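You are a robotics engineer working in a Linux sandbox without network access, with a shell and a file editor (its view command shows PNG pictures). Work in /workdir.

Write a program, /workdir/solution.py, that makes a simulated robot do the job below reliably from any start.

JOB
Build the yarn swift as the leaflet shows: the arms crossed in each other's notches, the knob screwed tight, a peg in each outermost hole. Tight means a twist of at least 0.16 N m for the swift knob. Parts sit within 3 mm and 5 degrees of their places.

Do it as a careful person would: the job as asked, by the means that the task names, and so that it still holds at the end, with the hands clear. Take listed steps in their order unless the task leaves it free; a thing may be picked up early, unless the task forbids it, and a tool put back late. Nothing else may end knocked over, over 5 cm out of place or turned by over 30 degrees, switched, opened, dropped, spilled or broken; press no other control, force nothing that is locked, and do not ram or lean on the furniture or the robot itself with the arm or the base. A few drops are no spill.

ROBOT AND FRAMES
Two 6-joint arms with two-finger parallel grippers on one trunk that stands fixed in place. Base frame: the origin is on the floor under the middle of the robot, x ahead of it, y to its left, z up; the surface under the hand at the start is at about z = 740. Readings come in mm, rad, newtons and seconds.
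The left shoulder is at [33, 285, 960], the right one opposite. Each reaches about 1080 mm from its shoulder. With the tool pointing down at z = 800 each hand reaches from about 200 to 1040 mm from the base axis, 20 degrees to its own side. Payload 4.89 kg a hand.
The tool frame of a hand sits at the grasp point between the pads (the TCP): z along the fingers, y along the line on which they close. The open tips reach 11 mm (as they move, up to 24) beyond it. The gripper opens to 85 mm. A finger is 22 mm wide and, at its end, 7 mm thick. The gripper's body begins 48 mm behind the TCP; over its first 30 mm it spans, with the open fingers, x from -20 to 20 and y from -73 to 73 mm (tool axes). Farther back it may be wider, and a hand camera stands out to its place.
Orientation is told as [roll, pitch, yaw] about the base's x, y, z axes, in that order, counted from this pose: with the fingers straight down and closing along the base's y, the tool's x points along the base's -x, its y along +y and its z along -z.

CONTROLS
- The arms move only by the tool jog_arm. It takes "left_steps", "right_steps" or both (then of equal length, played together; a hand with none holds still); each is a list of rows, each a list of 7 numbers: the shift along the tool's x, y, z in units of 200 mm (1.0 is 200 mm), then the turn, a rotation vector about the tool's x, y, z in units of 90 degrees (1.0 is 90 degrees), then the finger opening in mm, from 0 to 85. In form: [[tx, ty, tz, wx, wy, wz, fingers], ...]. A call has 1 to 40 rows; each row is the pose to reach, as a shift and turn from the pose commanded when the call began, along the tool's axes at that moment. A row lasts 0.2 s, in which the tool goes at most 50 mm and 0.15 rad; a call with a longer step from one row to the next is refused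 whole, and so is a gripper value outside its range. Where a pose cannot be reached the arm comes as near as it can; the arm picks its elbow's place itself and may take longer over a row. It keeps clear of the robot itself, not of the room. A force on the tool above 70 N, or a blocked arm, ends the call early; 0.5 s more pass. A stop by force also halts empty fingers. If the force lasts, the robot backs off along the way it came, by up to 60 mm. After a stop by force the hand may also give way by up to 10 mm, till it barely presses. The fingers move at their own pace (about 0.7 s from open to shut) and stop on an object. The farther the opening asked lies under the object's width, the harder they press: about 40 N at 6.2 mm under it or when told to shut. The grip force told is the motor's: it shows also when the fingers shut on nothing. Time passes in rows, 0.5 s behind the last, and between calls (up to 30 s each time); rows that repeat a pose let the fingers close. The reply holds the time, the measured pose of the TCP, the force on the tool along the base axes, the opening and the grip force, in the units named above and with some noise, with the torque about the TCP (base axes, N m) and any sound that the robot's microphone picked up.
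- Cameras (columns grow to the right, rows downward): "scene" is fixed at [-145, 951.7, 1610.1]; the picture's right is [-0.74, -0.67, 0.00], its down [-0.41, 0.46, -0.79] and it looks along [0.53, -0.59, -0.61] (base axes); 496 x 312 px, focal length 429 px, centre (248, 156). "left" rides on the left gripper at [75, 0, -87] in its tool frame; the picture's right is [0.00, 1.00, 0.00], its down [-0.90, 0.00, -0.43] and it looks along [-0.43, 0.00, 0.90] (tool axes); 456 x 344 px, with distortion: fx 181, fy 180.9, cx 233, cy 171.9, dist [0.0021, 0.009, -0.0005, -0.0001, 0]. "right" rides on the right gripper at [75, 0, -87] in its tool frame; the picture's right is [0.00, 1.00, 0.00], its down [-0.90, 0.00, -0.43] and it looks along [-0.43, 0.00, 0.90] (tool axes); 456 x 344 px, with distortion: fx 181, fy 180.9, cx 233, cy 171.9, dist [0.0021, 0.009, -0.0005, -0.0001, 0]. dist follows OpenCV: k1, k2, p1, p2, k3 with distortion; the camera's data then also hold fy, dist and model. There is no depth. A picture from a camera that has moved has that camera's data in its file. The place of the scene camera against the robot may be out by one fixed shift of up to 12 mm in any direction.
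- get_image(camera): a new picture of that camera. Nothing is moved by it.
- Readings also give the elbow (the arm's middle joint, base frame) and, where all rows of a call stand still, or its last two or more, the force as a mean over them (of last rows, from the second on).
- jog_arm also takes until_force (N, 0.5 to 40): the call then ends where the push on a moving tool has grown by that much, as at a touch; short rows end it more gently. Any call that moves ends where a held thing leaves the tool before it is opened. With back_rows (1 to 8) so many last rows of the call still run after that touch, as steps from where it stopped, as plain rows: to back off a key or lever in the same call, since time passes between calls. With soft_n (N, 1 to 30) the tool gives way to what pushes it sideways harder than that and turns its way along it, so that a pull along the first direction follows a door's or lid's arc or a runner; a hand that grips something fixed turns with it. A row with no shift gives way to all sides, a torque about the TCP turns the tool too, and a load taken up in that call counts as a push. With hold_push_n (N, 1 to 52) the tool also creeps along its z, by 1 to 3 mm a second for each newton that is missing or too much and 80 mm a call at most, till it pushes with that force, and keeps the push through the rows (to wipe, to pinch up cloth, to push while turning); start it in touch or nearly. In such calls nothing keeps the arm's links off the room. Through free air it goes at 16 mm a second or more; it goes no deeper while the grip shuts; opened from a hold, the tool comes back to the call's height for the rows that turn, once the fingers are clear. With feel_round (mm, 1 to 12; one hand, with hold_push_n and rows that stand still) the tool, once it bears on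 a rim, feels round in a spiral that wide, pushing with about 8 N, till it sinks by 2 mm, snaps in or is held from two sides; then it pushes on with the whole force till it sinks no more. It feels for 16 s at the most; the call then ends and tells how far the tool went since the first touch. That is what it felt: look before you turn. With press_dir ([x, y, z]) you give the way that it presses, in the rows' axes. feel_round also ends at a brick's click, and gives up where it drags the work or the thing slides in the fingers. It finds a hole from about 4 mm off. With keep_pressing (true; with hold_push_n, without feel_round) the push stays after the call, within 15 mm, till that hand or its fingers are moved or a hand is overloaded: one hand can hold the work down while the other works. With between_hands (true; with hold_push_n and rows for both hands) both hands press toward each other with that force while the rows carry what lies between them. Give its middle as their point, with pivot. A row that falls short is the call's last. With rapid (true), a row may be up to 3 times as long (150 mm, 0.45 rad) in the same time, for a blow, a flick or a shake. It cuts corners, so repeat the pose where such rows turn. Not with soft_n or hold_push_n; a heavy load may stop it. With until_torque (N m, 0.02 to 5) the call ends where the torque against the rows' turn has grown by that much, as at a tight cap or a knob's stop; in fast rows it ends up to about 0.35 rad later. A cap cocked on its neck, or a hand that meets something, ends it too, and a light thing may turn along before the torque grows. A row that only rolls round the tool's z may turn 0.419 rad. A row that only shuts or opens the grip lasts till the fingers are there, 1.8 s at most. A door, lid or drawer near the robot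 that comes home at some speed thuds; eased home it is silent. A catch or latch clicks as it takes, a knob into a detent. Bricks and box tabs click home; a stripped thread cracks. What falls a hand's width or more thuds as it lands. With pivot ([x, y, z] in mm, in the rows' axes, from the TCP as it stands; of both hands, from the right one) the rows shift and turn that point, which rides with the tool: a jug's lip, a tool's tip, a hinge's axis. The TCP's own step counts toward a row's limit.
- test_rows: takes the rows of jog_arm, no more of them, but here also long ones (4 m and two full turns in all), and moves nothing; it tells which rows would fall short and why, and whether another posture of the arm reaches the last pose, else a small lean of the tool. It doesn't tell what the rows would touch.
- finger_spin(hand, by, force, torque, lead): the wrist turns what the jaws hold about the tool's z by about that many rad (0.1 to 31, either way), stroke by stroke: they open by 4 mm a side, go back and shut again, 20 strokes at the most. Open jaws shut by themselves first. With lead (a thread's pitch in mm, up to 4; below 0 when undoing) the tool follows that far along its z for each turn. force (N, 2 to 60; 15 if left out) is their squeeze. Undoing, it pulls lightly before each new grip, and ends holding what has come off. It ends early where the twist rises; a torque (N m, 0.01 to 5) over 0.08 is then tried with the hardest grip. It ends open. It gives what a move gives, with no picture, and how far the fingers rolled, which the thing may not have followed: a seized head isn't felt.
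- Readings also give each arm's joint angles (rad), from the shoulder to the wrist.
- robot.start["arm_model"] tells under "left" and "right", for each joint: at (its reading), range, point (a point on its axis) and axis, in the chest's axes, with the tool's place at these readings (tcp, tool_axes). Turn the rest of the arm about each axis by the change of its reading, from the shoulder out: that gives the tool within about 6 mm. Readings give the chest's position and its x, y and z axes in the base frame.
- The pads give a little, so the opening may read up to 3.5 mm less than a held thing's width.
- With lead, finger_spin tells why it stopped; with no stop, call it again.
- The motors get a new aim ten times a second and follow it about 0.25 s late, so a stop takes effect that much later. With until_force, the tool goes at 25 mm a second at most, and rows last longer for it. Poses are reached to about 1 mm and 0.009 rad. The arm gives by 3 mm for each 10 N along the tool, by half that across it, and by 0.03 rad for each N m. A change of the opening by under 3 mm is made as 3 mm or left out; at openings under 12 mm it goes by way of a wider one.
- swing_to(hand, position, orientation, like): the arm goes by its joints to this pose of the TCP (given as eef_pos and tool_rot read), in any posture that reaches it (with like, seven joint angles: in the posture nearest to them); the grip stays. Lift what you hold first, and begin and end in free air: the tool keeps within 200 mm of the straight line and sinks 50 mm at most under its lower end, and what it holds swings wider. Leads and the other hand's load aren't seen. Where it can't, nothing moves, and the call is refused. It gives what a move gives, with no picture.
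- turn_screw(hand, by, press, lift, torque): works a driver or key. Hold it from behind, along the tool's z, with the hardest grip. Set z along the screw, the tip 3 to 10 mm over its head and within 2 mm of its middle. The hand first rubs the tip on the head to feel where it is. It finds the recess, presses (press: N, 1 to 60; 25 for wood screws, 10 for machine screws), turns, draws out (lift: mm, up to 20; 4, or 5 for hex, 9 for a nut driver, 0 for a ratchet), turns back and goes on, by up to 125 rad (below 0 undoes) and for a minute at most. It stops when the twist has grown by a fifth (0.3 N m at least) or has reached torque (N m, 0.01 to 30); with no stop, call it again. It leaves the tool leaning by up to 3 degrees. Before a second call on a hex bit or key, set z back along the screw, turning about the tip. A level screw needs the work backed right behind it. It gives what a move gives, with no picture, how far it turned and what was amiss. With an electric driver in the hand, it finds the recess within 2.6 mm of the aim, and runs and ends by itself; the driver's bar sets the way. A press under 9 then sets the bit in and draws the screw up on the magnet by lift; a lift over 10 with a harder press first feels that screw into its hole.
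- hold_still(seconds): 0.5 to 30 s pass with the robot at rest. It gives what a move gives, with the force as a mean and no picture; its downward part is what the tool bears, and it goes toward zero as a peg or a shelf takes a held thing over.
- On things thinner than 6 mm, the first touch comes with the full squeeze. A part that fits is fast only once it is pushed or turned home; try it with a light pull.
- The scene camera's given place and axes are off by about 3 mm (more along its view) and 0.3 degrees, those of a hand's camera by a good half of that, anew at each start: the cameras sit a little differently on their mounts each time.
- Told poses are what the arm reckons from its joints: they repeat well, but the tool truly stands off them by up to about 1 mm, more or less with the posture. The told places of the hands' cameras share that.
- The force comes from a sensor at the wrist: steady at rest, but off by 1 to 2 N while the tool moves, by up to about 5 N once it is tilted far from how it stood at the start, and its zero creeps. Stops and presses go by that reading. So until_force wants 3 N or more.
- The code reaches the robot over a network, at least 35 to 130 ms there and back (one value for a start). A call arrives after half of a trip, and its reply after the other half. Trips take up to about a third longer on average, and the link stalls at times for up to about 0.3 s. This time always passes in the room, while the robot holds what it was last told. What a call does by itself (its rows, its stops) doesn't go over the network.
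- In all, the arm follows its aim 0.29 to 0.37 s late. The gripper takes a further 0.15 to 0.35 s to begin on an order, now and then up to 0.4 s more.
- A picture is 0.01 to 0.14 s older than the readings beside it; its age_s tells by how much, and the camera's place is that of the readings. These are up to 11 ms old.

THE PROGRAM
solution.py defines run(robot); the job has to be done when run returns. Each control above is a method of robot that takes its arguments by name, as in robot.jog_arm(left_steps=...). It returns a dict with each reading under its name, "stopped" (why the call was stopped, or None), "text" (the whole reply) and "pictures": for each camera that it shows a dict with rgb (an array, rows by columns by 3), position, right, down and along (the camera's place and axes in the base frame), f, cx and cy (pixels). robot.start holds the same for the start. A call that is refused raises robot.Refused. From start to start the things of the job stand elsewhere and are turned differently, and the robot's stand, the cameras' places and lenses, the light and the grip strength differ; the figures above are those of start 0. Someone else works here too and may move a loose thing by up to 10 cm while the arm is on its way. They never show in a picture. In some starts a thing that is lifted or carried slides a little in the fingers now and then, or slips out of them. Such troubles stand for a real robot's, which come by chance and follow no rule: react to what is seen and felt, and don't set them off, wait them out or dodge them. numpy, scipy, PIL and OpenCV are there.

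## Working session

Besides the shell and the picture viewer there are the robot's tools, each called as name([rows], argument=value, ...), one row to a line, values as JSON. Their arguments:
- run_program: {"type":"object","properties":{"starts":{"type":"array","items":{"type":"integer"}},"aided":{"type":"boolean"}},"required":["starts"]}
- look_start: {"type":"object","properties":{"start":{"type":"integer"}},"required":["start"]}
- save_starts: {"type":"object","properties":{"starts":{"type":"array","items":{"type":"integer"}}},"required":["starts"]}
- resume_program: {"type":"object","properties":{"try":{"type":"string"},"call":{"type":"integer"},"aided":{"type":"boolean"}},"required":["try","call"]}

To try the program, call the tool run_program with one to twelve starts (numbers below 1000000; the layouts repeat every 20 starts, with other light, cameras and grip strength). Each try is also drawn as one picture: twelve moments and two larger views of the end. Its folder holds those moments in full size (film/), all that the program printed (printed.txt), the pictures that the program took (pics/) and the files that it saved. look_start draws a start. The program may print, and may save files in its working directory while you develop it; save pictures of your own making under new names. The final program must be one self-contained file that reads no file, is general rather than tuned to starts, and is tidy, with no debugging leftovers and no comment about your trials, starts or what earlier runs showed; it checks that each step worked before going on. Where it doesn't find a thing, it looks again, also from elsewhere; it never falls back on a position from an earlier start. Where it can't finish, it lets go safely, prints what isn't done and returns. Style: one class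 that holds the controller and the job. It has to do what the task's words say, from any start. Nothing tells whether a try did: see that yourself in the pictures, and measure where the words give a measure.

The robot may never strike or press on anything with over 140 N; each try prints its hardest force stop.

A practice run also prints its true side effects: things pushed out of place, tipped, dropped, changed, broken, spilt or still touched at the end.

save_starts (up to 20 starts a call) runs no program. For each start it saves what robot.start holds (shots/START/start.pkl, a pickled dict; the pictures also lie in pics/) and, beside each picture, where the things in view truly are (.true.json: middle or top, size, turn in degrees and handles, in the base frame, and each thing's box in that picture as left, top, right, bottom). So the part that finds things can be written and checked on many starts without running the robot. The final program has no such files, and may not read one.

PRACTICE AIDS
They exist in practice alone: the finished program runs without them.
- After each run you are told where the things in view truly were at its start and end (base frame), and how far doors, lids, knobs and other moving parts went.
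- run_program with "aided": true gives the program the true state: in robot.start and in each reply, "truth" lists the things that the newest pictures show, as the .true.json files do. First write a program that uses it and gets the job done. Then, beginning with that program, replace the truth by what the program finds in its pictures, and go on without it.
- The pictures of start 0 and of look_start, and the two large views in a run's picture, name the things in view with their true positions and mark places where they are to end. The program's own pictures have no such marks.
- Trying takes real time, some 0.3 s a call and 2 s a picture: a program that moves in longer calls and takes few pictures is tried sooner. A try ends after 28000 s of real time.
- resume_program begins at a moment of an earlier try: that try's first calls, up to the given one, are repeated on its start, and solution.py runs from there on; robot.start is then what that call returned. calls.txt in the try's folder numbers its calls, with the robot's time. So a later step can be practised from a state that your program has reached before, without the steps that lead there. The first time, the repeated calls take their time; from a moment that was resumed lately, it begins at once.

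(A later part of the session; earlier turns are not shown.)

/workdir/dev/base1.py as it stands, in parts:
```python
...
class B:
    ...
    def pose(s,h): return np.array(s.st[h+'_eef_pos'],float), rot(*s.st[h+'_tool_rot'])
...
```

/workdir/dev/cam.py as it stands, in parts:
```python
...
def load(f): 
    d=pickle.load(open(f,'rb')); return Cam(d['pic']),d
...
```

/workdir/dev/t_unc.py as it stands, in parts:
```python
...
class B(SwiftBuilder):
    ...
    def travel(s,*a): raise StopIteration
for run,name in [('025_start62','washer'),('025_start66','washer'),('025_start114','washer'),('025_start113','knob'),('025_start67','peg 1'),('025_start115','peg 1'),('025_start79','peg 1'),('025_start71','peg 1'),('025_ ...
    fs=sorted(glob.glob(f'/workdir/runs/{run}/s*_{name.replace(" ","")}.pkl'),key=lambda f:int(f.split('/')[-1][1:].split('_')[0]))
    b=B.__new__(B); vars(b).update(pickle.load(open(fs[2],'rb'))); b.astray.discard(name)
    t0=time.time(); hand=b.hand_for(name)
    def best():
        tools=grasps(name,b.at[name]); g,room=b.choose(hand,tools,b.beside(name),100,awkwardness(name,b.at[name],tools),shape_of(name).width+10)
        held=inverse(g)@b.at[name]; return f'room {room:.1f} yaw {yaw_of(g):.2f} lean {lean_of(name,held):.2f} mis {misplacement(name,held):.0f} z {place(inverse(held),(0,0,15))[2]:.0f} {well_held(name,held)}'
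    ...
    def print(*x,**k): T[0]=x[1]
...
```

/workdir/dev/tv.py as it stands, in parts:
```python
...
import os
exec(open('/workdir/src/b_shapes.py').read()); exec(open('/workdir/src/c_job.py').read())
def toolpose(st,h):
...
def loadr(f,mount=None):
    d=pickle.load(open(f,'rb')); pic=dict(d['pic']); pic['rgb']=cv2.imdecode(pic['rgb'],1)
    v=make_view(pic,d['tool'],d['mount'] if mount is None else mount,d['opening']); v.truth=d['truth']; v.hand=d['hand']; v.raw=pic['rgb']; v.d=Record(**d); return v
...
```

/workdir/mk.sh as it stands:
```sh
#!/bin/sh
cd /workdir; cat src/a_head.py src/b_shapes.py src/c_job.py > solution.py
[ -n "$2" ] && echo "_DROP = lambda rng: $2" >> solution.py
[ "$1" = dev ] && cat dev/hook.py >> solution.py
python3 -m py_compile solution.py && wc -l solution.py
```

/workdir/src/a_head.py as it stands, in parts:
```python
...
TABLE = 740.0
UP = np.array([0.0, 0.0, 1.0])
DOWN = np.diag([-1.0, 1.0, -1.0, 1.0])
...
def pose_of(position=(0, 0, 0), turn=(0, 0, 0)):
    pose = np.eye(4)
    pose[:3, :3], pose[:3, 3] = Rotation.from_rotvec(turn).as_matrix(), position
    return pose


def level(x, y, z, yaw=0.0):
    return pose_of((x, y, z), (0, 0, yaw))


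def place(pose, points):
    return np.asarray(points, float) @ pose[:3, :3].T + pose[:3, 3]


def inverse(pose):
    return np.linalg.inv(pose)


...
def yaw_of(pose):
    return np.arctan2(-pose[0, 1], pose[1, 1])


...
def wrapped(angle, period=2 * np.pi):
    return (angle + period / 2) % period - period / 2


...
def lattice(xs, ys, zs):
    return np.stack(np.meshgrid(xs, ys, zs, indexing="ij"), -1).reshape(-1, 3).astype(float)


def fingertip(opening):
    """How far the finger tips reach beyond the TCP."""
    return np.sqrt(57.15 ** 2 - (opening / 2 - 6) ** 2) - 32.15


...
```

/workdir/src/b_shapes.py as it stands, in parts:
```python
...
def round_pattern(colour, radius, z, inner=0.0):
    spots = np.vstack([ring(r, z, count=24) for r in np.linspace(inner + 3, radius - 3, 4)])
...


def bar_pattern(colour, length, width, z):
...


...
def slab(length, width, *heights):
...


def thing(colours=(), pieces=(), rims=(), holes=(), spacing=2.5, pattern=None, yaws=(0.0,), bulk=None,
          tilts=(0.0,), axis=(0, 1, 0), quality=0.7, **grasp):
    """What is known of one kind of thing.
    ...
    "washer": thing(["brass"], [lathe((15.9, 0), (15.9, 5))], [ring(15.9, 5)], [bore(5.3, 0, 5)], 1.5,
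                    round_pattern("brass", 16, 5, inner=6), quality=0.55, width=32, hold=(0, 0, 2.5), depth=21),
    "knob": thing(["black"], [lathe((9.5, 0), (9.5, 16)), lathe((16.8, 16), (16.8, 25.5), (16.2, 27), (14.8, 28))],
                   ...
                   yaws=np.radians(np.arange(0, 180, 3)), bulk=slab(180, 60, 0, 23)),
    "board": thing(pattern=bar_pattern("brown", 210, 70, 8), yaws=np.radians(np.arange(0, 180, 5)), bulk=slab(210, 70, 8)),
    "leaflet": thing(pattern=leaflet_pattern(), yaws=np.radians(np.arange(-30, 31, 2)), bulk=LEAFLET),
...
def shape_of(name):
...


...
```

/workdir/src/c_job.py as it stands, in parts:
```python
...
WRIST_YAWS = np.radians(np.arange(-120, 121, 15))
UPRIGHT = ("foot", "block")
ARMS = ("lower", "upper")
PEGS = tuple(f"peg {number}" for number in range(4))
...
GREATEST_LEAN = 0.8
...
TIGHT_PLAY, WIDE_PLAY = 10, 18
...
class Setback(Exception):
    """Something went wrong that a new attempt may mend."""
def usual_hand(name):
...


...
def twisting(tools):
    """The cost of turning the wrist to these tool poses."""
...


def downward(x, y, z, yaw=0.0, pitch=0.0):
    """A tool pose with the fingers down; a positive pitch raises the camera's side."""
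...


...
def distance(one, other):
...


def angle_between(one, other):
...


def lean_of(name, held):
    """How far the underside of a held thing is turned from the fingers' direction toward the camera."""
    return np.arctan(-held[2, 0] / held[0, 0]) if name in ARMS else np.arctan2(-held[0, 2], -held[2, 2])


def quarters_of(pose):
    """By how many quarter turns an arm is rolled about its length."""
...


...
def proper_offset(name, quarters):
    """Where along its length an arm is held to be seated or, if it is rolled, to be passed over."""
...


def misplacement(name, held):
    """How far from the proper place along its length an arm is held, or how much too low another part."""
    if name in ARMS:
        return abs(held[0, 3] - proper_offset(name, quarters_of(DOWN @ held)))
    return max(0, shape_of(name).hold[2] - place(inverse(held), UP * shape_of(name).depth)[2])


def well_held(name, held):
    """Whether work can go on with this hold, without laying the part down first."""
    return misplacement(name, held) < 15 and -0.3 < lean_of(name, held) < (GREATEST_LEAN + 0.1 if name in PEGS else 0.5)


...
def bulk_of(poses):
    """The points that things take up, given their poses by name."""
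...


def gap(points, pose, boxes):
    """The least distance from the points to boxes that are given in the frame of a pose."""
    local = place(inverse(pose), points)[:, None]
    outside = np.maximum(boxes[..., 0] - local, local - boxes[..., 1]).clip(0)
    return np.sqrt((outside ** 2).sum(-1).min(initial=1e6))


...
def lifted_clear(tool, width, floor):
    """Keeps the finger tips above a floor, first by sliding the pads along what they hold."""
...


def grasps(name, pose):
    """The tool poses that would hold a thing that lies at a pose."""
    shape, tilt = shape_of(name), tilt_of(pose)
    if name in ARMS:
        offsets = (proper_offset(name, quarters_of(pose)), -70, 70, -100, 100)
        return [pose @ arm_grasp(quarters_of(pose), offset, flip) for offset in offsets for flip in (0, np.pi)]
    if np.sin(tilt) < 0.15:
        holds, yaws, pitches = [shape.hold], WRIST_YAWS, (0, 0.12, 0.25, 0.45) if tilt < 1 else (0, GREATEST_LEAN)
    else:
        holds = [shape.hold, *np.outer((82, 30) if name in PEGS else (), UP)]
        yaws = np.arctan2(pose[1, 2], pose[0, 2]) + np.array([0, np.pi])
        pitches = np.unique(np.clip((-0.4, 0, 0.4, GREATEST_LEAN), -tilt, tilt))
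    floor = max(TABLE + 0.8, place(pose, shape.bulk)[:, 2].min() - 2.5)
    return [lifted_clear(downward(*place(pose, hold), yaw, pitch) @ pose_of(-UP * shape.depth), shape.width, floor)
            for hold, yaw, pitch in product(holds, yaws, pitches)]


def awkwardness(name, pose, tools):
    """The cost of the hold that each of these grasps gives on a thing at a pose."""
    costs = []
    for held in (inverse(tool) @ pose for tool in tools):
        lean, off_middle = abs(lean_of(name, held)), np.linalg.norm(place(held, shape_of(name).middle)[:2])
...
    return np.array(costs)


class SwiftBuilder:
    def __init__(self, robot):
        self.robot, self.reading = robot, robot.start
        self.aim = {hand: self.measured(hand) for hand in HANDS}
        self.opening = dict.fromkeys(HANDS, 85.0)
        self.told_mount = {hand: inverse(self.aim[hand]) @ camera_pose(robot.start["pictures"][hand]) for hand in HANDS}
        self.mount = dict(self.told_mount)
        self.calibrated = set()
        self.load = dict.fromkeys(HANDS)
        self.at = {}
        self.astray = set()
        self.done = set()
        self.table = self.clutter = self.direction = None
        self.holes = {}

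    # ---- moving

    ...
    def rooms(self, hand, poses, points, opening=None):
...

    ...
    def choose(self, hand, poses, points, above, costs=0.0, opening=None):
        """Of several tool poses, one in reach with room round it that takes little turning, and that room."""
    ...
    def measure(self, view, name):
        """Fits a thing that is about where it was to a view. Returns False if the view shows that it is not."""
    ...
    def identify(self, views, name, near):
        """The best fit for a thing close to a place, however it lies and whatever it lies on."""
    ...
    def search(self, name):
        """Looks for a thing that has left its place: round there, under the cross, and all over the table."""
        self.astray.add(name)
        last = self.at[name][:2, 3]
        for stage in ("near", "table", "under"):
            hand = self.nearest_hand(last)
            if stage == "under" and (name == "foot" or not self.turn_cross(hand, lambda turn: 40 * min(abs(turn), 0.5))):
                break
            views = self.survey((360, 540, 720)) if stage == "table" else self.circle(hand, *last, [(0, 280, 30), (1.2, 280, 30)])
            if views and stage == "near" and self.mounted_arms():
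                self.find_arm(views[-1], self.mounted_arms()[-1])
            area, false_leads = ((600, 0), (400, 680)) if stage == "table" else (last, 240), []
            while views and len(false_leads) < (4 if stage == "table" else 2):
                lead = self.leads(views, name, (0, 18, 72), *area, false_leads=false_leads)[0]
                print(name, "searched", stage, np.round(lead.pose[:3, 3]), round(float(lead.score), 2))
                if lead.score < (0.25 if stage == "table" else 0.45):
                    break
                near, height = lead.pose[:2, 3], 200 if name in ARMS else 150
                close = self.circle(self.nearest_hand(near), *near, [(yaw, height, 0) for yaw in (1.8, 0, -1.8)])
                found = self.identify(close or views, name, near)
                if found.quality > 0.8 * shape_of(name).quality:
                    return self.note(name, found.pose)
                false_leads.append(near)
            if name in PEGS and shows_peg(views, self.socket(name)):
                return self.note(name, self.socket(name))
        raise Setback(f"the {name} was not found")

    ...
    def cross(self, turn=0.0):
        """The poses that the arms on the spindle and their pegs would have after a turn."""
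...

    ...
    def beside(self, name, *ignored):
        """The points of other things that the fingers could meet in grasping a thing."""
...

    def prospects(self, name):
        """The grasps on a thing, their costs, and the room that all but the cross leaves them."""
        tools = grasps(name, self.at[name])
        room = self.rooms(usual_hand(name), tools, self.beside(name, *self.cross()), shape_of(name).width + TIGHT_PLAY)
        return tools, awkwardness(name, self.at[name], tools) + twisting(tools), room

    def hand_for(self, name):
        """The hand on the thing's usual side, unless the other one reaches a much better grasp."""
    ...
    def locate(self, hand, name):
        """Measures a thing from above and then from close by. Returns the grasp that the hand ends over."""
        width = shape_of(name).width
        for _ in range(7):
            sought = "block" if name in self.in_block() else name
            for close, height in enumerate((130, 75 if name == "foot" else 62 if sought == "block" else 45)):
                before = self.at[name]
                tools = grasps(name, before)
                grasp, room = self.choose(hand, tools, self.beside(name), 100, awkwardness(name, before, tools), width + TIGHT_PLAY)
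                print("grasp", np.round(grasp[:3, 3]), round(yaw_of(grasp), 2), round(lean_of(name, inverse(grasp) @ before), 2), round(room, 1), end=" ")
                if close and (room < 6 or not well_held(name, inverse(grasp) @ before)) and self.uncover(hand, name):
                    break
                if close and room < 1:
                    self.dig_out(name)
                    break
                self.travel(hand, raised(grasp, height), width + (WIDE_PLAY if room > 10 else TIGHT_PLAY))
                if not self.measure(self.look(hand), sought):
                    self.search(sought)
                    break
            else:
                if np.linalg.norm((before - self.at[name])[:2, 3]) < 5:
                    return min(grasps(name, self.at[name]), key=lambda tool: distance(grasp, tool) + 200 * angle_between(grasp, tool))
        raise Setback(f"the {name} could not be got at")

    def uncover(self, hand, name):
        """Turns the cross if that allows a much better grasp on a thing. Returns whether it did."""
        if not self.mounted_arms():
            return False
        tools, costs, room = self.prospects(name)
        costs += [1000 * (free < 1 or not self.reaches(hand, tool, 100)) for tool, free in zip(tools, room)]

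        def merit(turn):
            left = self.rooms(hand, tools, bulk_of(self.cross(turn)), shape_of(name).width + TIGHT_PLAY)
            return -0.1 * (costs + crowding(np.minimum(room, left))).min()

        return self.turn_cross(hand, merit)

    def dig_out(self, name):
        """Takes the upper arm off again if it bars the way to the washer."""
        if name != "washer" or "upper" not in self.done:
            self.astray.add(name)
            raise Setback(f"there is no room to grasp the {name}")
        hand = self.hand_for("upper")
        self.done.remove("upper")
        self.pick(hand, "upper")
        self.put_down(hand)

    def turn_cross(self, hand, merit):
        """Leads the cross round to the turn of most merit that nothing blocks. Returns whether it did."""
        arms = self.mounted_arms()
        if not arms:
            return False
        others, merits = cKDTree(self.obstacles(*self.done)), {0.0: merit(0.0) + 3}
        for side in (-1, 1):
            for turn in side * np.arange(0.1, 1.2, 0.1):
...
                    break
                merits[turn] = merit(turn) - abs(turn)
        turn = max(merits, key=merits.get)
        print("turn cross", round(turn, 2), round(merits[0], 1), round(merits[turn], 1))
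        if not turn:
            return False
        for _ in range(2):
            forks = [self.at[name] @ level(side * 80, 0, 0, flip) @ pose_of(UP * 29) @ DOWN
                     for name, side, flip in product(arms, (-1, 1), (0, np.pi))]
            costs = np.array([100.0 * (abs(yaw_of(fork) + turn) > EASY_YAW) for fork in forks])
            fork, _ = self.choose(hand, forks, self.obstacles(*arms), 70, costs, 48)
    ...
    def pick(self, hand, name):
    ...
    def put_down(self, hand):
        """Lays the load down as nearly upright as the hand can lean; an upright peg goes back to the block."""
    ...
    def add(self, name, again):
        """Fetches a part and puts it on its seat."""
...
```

```bash
cd /workdir; python3 - <<'E'
def sub(s,a,b,n=1):
    assert s.count(a)>=1,a
    assert n==0 or s.count(a)==n,(s.count(a),a)
    return s.replace(a,b)
p='src/b_shapes.py'; s=open(p).read()
s=sub(s,'''round_pattern("brass", 16, 5, inner=6), quality=0.55, width=32, hold=(0, 0, 2.5), depth=21),''','''round_pattern("brass", 16, 5, inner=6), tilts=(0, np.pi / 2), quality=0.55,
                    width=32, hold=(0, 0, 2.5), depth=21),''')
s=sub(s,'''    "board": thing(pattern=bar_pattern("brown", 210, 70, 8), yaws=np.radians(np.arange(0, 180, 5)), bulk=slab(210, 70, 8)),''','''    "board": thing(["brown"], [lattice((-105, 105), (-35, 35), (0, 8))], spacing=3, pattern=bar_pattern("brown", 210, 70, 8),
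                   yaws=np.radians(np.arange(0, 180, 3)), bulk=slab(210, 70, 8)),''')
open(p,'w').write(s)
p='src/c_job.py'; s=open(p).read()
s=sub(s,'UPRIGHT = ("foot", "block")','UPRIGHT = ("foot", "block", "board")')
s=sub(s,'''    """How far from the proper place along its length an arm is held, or how much too low another part."""
    if name in ARMS:
        return abs(held[0, 3] - proper_offset(name, quarters_of(DOWN @ held)))
    return max(0, shape_of(name).hold[2] - place(inverse(held), UP * shape_of(name).depth)[2])
''','''    """How far from its proper place between the pads a part is held."""
    if name in ARMS:
        return abs(held[0, 3] - proper_offset(name, quarters_of(DOWN @ held)))
    return np.linalg.norm(place(held, shape_of(name).hold) - UP * shape_of(name).depth)
''')
s=sub(s,"misplacement(name, held) < 15 and","misplacement(name, held) < 19 and")
s=sub(s,'''    """The least distance from the points to boxes that are given in the frame of a pose."""
    local = place(inverse(pose), points)[:, None]
    outside = np.maximum(boxes[..., 0] - local, local - boxes[..., 1]).clip(0)
    return np.sqrt((outside ** 2).sum(-1).min(initial=1e6))
''','''    """The least distance from the points to boxes that are given in the frame of a pose; negative inside them."""
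    local = place(inverse(pose), points)[:, None]
    outside = np.maximum(boxes[..., 0] - local, local - boxes[..., 1])
    return (np.linalg.norm(outside.clip(0), axis=-1) + outside.max(-1).clip(None, 0)).min(initial=1e3)
''')
s=sub(s,'''    if np.sin(tilt) < 0.15:
        holds, yaws, pitches = [shape.hold], WRIST_YAWS, (0, 0.12, 0.25, 0.45) if tilt < 1 else (0, GREATEST_LEAN)
    else:
        holds = [shape.hold, *np.outer((82, 30) if name in PEGS else (), UP)]
        yaws = np.arctan2(pose[1, 2], pose[0, 2]) + np.array([0, np.pi])
        pitches = np.unique(np.clip((-0.4, 0, 0.4, GREATEST_LEAN), -tilt, tilt))
    floor = max(TABLE + 0.8, place(pose, shape.bulk)[:, 2].min() - 2.5)
    return [lifted_clear(downward(*place(pose, hold), yaw, pitch) @ pose_of(-UP * shape.depth), shape.width, floor)
            for hold, yaw, pitch in product(holds, yaws, pitches)]
''','''    if np.sin(tilt) < 0.15:
        yaws, pitches = WRIST_YAWS, (0, 0.12, 0.25, 0.45) if tilt < 1 else (0, GREATEST_LEAN)
    else:
        yaws = np.arctan2(pose[1, 2], pose[0, 2]) + np.array([0, np.pi])
        pitches = np.unique(np.clip((-0.4, 0, 0.4, GREATEST_LEAN), -tilt, tilt))
    hold, floor = place(pose, shape.hold), max(TABLE + 0.8, place(pose, shape.bulk)[:, 2].min() - 2.5)
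    shifts = (0, -14, 14, -32, 32) if name in PEGS and tilt > 1 else (0, -7, 7)
    variants = [(shift, floor) for shift in shifts] + [(0, max(floor, hold[2] - 4))]
    tools = [(level(*hold, yaw) @ downward(shift, 0, 0, 0, pitch) @ pose_of(-UP * shape.depth), lowest)
             for yaw, pitch, (shift, lowest) in product(yaws, pitches, variants)]
    return [lifted_clear(tool, shape.width, lowest) for tool, lowest in tools]
''')
s=sub(s,'''        lean, off_middle = abs(lean_of(name, held)), np.linalg.norm(place(held, shape_of(name).middle)[:2])
        costs.append(100 * min(lean, 0.3) + 60 * lean + 0.3 * off_middle + 50 * (not well_held(name, held)))
''','''        lean, off = abs(lean_of(name, held)), misplacement(name, held)
        costs.append(100 * min(lean, 0.3) + 60 * lean + 2 * min(off, 10) + 0.3 * off + 40 * (not well_held(name, held)))
''')
s=sub(s,'''        self.holes = {}
''','''        self.holes = {}
        self.failed_grasps = []
''')
s=sub(s,'''            for close, height in enumerate''','''            for close, height in enumerate''')
s=sub(s,'''                tools = grasps(name, before)
                grasp, room = self.choose(hand, tools, self.beside(name), 100, awkwardness(name, before, tools), width + TIGHT_PLAY)
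''','''                tools, costs = self.rated_grasps(name)
                grasp, room = self.choose(hand, tools, self.beside(name), 100, costs, width + TIGHT_PLAY)
''')
s=sub(s,'''    def prospects(self, name):
        """The grasps on a thing, their costs, and the room that all but the cross leaves them."""
        tools = grasps(name, self.at[name])
        room = self.rooms(usual_hand(name), tools, self.beside(name, *self.cross()), shape_of(name).width + TIGHT_PLAY)
        return tools, awkwardness(name, self.at[name], tools) + twisting(tools), room
''','''    def rated_grasps(self, name):
        """The grasps on a thing and their costs; those that have failed before cost more."""
        tools = grasps(name, self.at[name])
        failures = [sum(unlikeness(tool, failed) < 5 for failed in self.failed_grasps) for tool in tools]
        return tools, awkwardness(name, self.at[name], tools) + 60 * np.array(failures)

    def prospects(self, name):
        """The grasps on a thing, their costs, and the room that all but the cross leaves them."""
        tools, costs = self.rated_grasps(name)
        room = self.rooms(usual_hand(name), tools, self.beside(name, *self.cross()), shape_of(name).width + TIGHT_PLAY)
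        return tools, costs + twisting(tools), room
''')
s=sub(s,'''key=lambda tool: distance(grasp, tool) + 200 * angle_between(grasp, tool))''','''key=lambda tool: unlikeness(tool @ moved, grasp))''')
s=sub(s,'''                if np.linalg.norm((before - self.at[name])[:2, 3]) < 5:
                    return min(grasps(name, self.at[name]), key=lambda tool: unlikeness(tool @ moved, grasp))
''','''                shift = (self.at[name] - before)[:3, 3]
                if np.linalg.norm(shift[:2]) < 5:
                    return min(grasps(name, self.at[name]), key=lambda tool: unlikeness(tool, pose_of(shift) @ grasp))
''')
s=sub(s,'''def lean_of(name''','''def unlikeness(one, other):
    return distance(one, other) + 100 * angle_between(one, other)


def lean_of(name''')
s=sub(s,'''                if close and room < 1:
                    self.dig_out(name)
                    break
''','''                if close and room < 1 and name == "washer" and "upper" in self.done and self.prospects(name)[2].max() > 1:
                    self.take_off("upper")
                    break
                if close and room < -5:
                    self.astray.add(name)
                    raise Setback(f"there is no room to grasp the {name}")
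''')
s=sub(s,'''    def dig_out(self, name):
        """Takes the upper arm off again if it bars the way to the washer."""
        if name != "washer" or "upper" not in self.done:
            self.astray.add(name)
            raise Setback(f"there is no room to grasp the {name}")
        hand = self.hand_for("upper")
        self.done.remove("upper")
        self.pick(hand, "upper")
        self.put_down(hand)
''','''    def take_off(self, name):
        """Lifts a part off the spindle again and lays it aside."""
        self.done.remove(name)
        hand = self.hand_for(name)
        self.pick(hand, name)
        self.put_down(hand)
''')
s=sub(s,"[1000 * (free < 1 or not self.reaches","[1000 * (free < -5 or not self.reaches")
s=sub(s,'''                if others.query(bulk_of(self.cross(turn)))[0].min() < 18:
                    break
                merits[turn] = merit(turn) - abs(turn)
''','''                room = others.query(bulk_of(self.cross(turn)))[0].min()
                if room < 9:
                    break
                merits[turn] = merit(turn) - abs(turn) - 0.5 * max(0, 18 - room)
''')
s=sub(s,'''            self.astray.add(name)
            raise Setback(f"the fingers did not get hold of the {name}")''','''            self.astray.add(name)
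            self.failed_grasps.append(grasp)
            raise Setback(f"the fingers did not get hold of the {name}")''')
s=sub(s,'''                found = self.identify(close or views, name, near)
''','''                for view, holder in product(close, {"block", "board"} & set(self.at) - self.astray):
                    self.measure(view, holder)
                found = self.identify(close or views, name, near)
''')
open(p,'w').write(s)
E
./mk.sh; sed -i 's/^    b=B.__new__(B); vars(b)/    b=B.__new__(B); b.failed_grasps=[]; vars(b)/; s/tools=grasps(name,b.at\[name\]); g,room=b.choose(hand,tools,b.beside(name),100,awkwardness(name,b.at\[name\],tools)/tools,c=b.rated_grasps(name); g,room=b.choose(hand,tools,b.beside(name),100,c/' dev/t_unc.py
sed -i "s/for run,name in \[/for run,name in [('029_start67','washer'),('029_start113','knob'),('029_start78','knob'),('029_start78','peg 1'),/" dev/t_unc.py; python3 dev/t_unc.py
cat > dev/t_board.py <<'E'
import sys; exec(open('/workdir/dev/tv.py').read())
for d in sorted(glob.glob('/workdir/runs/029_*'))[:6]:
    for f in sorted(glob.glob(d+'/v*.pkl')):
        if not pickle.load(open(f,'rb'))['who'].endswith('search/circle'): continue
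        v=loadr(f); b=SwiftBuilder.__new__(SwiftBuilder); b.at=dict(v.d.at); b.astray=set(v.d.astray); b.done=set(v.d.done)
        import io,contextlib
        for h,n in (('board','fittings board'),('block','yarn peg block')):
            T=[t for t in v.truth if t['name']==n]
            if h not in b.at: continue
            old=b.at[h].copy()
            with contextlib.redirect_stdout(io.StringIO()): ok=b.measure(v,h)
            if ok and np.abs(old-b.at[h]).max()>0: print(d[-3:],h,[(np.linalg.norm(p[:2,3]-T[0]['centre'][:2]).round(1).item(),round(np.degrees(wrapped(yaw_of(p)-np.radians(T[0]['yaw']),np.pi)))) for p in (old,b.at[h])] if T else ('unseen',np.linalg.norm((old-b.at[h])[:2,3]).round(1)),end=' ; ')
E
python3 dev/t_board.py | sed 's/np.float64//g' | cut -c1-5000
```

```text
1511 solution.py
029_start67 washer right room 5.4 yaw 0.64 lean 0.29 mis 7 z 10 True | turn 0.1 | room 4.6 yaw 0.64 lean -0.00 mis 6 z 11 True 1.8
029_start113 knob right room 1.3 yaw 2.56 lean 0.34 mis 7 z 26 True | turn 0.1 | room 3.2 yaw 2.56 lean 0.34 mis 12 z 20 True 2.4
029_start78 knob right room 10.3 yaw -0.00 lean 2.34 mis 8 z 14 False | turn 0.0 | room 10.3 yaw -0.00 lean 2.34 mis 8 z 14 False 5.2
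029_start78 peg 1 right room -4.3 yaw -2.58 lean 1.15 mis 26 z 85 False | turn -0.5 | room 4.9 yaw -2.58 lean 1.15 mis 12 z 53 False 3.1
025_start62 washer right room 7.5 yaw -1.83 lean -0.25 mis 4 z 12 True | turn -0.5 | room 20.1 yaw -1.57 lean 0.00 mis 1 z 10 True 21.7
025_start66 washer right room -8.9 yaw 1.32 lean 0.00 mis 7 z 10 True | turn 0.2 | room -5.2 yaw 1.32 lean 0.00 mis 0 z 9 True 2.0
025_start114 washer right room -10.4 yaw -0.26 lean 0.00 mis 0 z 8 True | turn 0.6 | room 2.3 yaw -1.31 lean 0.00 mis 7 z 9 True 19.9
025_start113 knob right room 2.7 yaw -0.40 lean -1.57 mis 0 z 22 False | turn 0.8 | room 8.0 yaw -0.40 lean -1.97 mis 0 z 22 False 3.0
025_start67 peg 1 right room 1.3 yaw -0.85 lean -1.55 mis 6 z 60 False | turn -0.5 | room 5.4 yaw -0.85 lean -1.15 mis 25 z 85 False 3.7
025_start115 peg 1 right room -1.6 yaw 1.76 lean 0.75 mis 27 z 87 False | turn -0.2 | room 8.7 yaw 1.76 lean 0.75 mis 27 z 87 False 4.0
025_start79 peg 1 right room 12.7 yaw -0.12 lean -1.55 mis 32 z 92 False | turn 0.0 | room 12.7 yaw -0.12 lean -1.55 mis 32 z 92 False 4.3
025_start71 peg 1 right room 9.6 yaw 1.04 lean 0.75 mis 8 z 55 True | turn 0.0 | room 9.6 yaw 1.04 lean 0.75 mis 8 z 55 True 0.8
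025_start116 peg 1 right room 10.4 yaw 1.05 lean 0.75 mis 12 z 55 True | turn 0.0 | room 10.4 yaw 1.05 lean 0.75 mis 12 z 55 True 0.9
113 board [(1.0, 2), (0.5, 0)] ; 113 block ('unseen', (2.5)) ; 113 board [(1.0, 2), (0.8, 0)] ; 113 block [(3.6, 0), (1.0, -1)] ; 113 board [(1.0, 2), (1.2, 0)] ; 113 block [(3.6, 0), (2.4, -1)] ; 113 board [(1.0, 2), (0.6, 0)] ; 113 block ('unseen', (2.1)) ; 113 board [(1.0, 2), (1.0, -1)] ; 113 block [(3.6, 0), (1.1, 0)] ; 113 board [(1.0, 2), (1.0, 0)] ; 113 block [(3.6, 0), (1.6, -1)] ; 113 board [(1.0, 2), (0.6, 0)] ; 113 block [(3.6, 0), (0.6, -1)] ; 113 board [(1.0, 2), (0.6, 0)] ; 113 block [(3.6, 0), (1.3, 0)] ; 113 board [(1.0, 2), (0.2, 0)] ; 113 board [(1.0, 2), (0.4, 0)] ; 113 block [(3.6, 0), (1.5, 0)] ; 113 board [(1.0, 2), (0.7, 0)] ; 113 block [(3.6, 0), (1.0, 0)] ; 113 board [(1.0, 2), (0.5, 0)] ; 113 block [(3.6, 0), (0.9, -1)] ; 113 board [(1.0, 2), (1.2, 0)] ; 113 block [(3.6, 0), (1.3, -1)] ; 113 board [(1.0, 2), (1.2, 0)] ; 113 board [(1.0, 2), (0.9, 0)] ; 113 block [(3.6, 0), (3.2, 0)] ; 113 board [(1.0, 2), (0.9, 0)] ; 113 board [(1.0, 2), (0.2, 0)] ; 113 block ('unseen', (3.1)) ; 113 board [(1.0, 2), (0.9, 0)] ; 113 board [(1.0, 2), (0.2, 0)] ; 113 block [(3.6, 0), (3.3, 0)] ; 113 board [(1.0, 2), (1.2, 0)] ; 113 board [(1.0, 2), (0.5, 0)] ; 113 block ('unseen', (2.7)) ; 113 board [(1.0, 2), (0.8, 0)] ; 113 board [(1.0, 2), (0.9, 0)] ; 113 board [(1.0, 2), (0.5, 0)] ; 113 block [(3.6, 0), (3.3, 0)] ; 113 board [(1.0, 2), (0.8, 0)] ; 113 board [(1.0, 2), (0.6, 0)] ; 113 block ('unseen', (3.7)) ; 113 board [(1.0, 2), (1.2, 0)] ; 113 block ('unseen', (3.8)) ; 113 board [(1.0, 2), (0.7, 0)] ; 113 block [(3.6, 0), (3.2, -1)] ; 113 board [(1.0, 2), (0.9, 0)] ; 113 board [(1.0, 2), (0.2, -1)] ; 113 block ('unseen', (2.8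)) ; 113 board [(1.0, 2), (1.0, 0)] ; 113 block ('unseen', (3.0)) ; 113 board [(1.0, 2), (1.3, 0)] ; 113 board [(1.0, 2), (0.4, 0)] ; 113 block [(3.6, 0), (3.2, 0)] ; 113 board [(1.0, 2), (0.9, 0)] ; 113 board [(1.0, 2), (0.4, 0)] ; 113 block ('unseen', (3.5)) ; 113 board [(1.0, 2), (0.9, 0)] ; 113 block ('unseen', (3.2)) ; 113 board [(1.0, 2), (0.5, 0)] ; 113 block [(3.6, 0), (3.2, 0)] ; 113 board [(1.0, 2), (0.8, 0)] ; 113 board [(1.0, 2), (0.2, 0)] ; 113 block ('unseen', (3.2)) ; 113 board [(1.0, 2), (1.1, 0)] ; 113 block ('unseen', (3.3)) ; 113 board [(1.0, 2), (0.3, 0)] ; 113 block [(3.6, 0), (3.3, 0)] ; 113 board [(1.0, 2), (0.9, 0)] ; 114 board [(1.0, 2), (1.8, 0)] ; 114 block ('unseen', (4.7)) ; 114 board [(1.0, 2), (1.1, 0)] ; 114 block [(3.2, 0), (1.9, -1)] ; 114 board [(1.0, 2), (0.7, 0)] ; 114 block [(3.2, 0), (2.5, 0)] ; 114 board [(1.0, 2), (0.9, 0)] ; 114 block [(3.2, 0), (0.5, 0)] ; 114 board [(1.0, 2), (2.3, 0)] ; 114 block ('unseen', (5.1)) ; 114 board [(1.0, 2), (1.2, 0)] ; 114 board [(1.0, 2), (2.6, 0)] ; 114 board [(1.0, 2), (1.3, 0)] ; 114 block ('unseen', (4.3)) ; 114 board [(1.0, 2), (1.8, 0)] ; 114 block ('unseen', (4.8)) ; 114 board [(1.0, 2), (1.2, 0)] ; 114 board [(1.0, 2), (2.4, 0)] ; 114 board [(1.0, 2), (1.8, 0)] ; 114 block ('unseen', (4.8)) ; 114 board [(1.0, 2), (1.6, 0)] ; 114 block ('unseen', (4.5)) ; 114 board [(1.0, 2), (0.8, 0)] ; 114 board [(1.0, 2), (3.1, 0)] ; 114 board [(1.0, 2), (1.7, 0)] ; 114 block ('unseen', (4.6)) ; 114 board [(1.0, 2), (1.6, 0)] ; 114 block ('unseen', (4.4)) ; 114 board [(1.0, 2), (1.0, 0)] ; 114 board [(1.0, 2), (2.9, 0)] ; 114 board [(1.0, 2), (1.6, 0)] ; 114 block ('unseen', (4.5)) ; 114 board [(1.0, 2), (2.3, 0)] ; 114 block ('unseen', (5.2)) ; 114 board [(1.0, 2), (1.5, 0)] ; 114 board [(1.0, 2), (2.5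, 0)] ; 114 board [(1.0, 2), (1.4, 0)] ; 114 block ('unseen', (4.4)) ; 114 board [(1.0, 2), (1.6, 0)] ; 114 block ('unseen', (4.5)) ; 114 board [(1.0, 2), (1.0, 0)] ; 114 board [(1.0, 2), (2.4, 0)] ; 114 board [(1.0, 2), (1.8, 0)] ; 114 block ('unseen', (4.9)) ; 114 board [(1.0, 2), (0.9, 0)] ; 114 block ('unseen', (3.9)) ; 114 board [(1.0, 2), (1.4, 0)] ; 114 board [(1.0, 2), (2.6, 0)] ; 114 board [(1.0, 2), (1.9, 0)] ; 114 block ('unseen', (4.7)) ; 115 board [(1.0, -2), (0.5, 0)] ; 115 block [(2.2, 0), (0.6, 0)] ; 115 board [(1.0, -2), (1.4, 0)] ; 115 block [(2.2, 0), (4.3, 0)] ; 115 board [(1.0, -2), (0.6, 0)] ; 115 block [(2.2, 0), (1.1, 0)] ; 115 board [(1.0, -2), (0.8, 0)] ; 115 block [(2.2, 0), (1.0, 0)] ; 115 board [(1.0, -2), (0.3, 0)] ; 115 block [(2.2, 0), (13.3, 0)] ; 115 board [(1.0, -2), (1.9, 0)] ; 115 block [(2.2, 0), (2.0, 0)] ; 115 board [(1.0, -2), (0.3, 0)] ; 115 block [(2.2, 0), (0.9, 0)] ; 115 board [(1.0, -2), (1.1, 0)] ; 115 block [(2.2, 0), (0.8, 0)] ; 115 board [(1.0, -2), (0.4, 0)] ; 115 block [(2.2, 0), (0.8, 0)] ; 115 board [(1.0, -2), (0.3, 0)] ; 115 block [(2.2, 0), (1.0, 0)] ; 115 board [(1.0, -2), (0.8, 0)] ; 115 block [(2.2, 0), (6.8, 0)] ; 115 board [(1.0, -2), (0.9, 0)] ; 115 block [(2.2, 0), (0.6, 0)] ; 115 board [(1.0, -2), (0.8, 0)] ; 115 block [(2.2, 0), (4.2, 0)] ; 115 board [(1.0, -2), (0.8, 0)] ; 115 board [(1.0, -2), (1.1, 0)] ; 115 block [(2.2, 0), (9.9, -1)] ; 115 board [(1.0, -2), (1.2, 0)] ; 115 block [(2.2, 0), (0.1, 0)] ; 115 board [(1.0, -2), (3.3, -1)] ; 11
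```

```bash
cd /workdir; python3 - <<'E'
def sub(s,a,b,n=1):
    assert s.count(a)>=1,a
    assert n==0 or s.count(a)==n,(s.count(a),a)
    return s.replace(a,b)
p='src/b_shapes.py'; s=open(p).read()
s=sub(s,'''    "board": thing(["brown"], [lattice((-105, 105), (-35, 35), (0, 8))], spacing=3, pattern=bar_pattern("brown", 210, 70, 8),
                   yaws=np.radians(np.arange(0, 180, 3)), bulk=slab(210, 70, 8)),''','''    "board": thing(pattern=bar_pattern("brown", 210, 70, 8), yaws=np.radians(np.arange(0, 180, 3)), bulk=slab(210, 70, 8)),''')
open(p,'w').write(s)
p='src/c_job.py'; s=open(p).read()
s=sub(s,'UPRIGHT = ("foot", "block", "board")','UPRIGHT = ("foot", "block")')
s=sub(s,'''                for view, holder in product(close, {"block", "board"} & set(self.at) - self.astray):
                    self.measure(view, holder)
''','')
s=sub(s,'''    costs = []
    for held in (inverse(tool) @ pose for tool in tools):
        lean, off = abs(lean_of(name, held)), misplacement(name, held)
        costs.append(100 * min(lean, 0.3) + 60 * lean + 2 * min(off, 10) + 0.3 * off + 40 * (not well_held(name, held)))
''','''    shape, costs = shape_of(name), []
    for held in (inverse(tool) @ pose for tool in tools):
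        lean, off = abs(lean_of(name, held)), misplacement(name, held)
        grazed = name not in PEGS and place(held, shape.hold)[2] > fingertip(shape.width) - 0.5
        costs.append(100 * min(lean, 0.3) + 60 * lean + 2 * min(off, 10) + 0.3 * off + 200 * grazed + 40 * (not well_held(name, held)))
''')
open(p,'w').write(s)
E
python3 dev/t_unc.py; ./mk.sh dev '{n: rng.uniform(0.1, 0.8) for n in ("washer", "knob", "peg 1", "peg 3")}'
```

```text
029_start67 washer right room 5.4 yaw 0.64 lean 0.29 mis 7 z 10 True | turn 0.1 | room 4.6 yaw 0.64 lean -0.00 mis 6 z 11 True 1.6
029_start113 knob right room 1.3 yaw 2.56 lean 0.34 mis 7 z 26 True | turn 0.1 | room 3.2 yaw 2.56 lean 0.34 mis 12 z 20 True 2.6
029_start78 knob right room 10.3 yaw -0.00 lean 2.34 mis 8 z 14 False | turn 0.0 | room 10.3 yaw -0.00 lean 2.34 mis 8 z 14 False 5.7
029_start78 peg 1 right room -4.3 yaw -2.58 lean 1.15 mis 26 z 85 False | turn -0.5 | room 4.9 yaw -2.58 lean 1.15 mis 12 z 53 False 3.3
025_start62 washer right room 3.4 yaw -1.83 lean 0.00 mis 7 z 10 True | turn -0.5 | room 20.1 yaw -1.57 lean 0.00 mis 1 z 10 True 23.5
025_start66 washer right room -8.9 yaw 1.32 lean 0.00 mis 7 z 10 True | turn 0.2 | room -5.2 yaw 1.32 lean 0.00 mis 0 z 9 True 2.1
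025_start114 washer right room -10.4 yaw -0.26 lean 0.00 mis 0 z 8 True | turn 0.6 | room 2.3 yaw -1.31 lean 0.00 mis 7 z 9 True 20.7
025_start113 knob right room 2.7 yaw -0.40 lean -1.57 mis 0 z 22 False | turn 0.8 | room 8.0 yaw -0.40 lean -1.97 mis 0 z 22 False 3.0
025_start67 peg 1 right room 1.3 yaw -0.85 lean -1.55 mis 6 z 60 False | turn -0.5 | room 5.4 yaw -0.85 lean -1.15 mis 25 z 85 False 3.6
025_start115 peg 1 right room -1.6 yaw 1.76 lean 0.75 mis 27 z 87 False | turn -0.2 | room 8.7 yaw 1.76 lean 0.75 mis 27 z 87 False 4.4
025_start79 peg 1 right room 12.7 yaw -0.12 lean -1.55 mis 32 z 92 False | turn 0.0 | room 12.7 yaw -0.12 lean -1.55 mis 32 z 92 False 4.0
025_start71 peg 1 right room 9.6 yaw 1.04 lean 0.75 mis 8 z 55 True | turn 0.0 | room 9.6 yaw 1.04 lean 0.75 mis 8 z 55 True 0.8
025_start116 peg 1 right room 10.4 yaw 1.05 lean 0.75 mis 12 z 55 True | turn 0.0 | room 10.4 yaw 1.05 lean 0.75 mis 12 z 55 True 0.7
1573 solution.py
```

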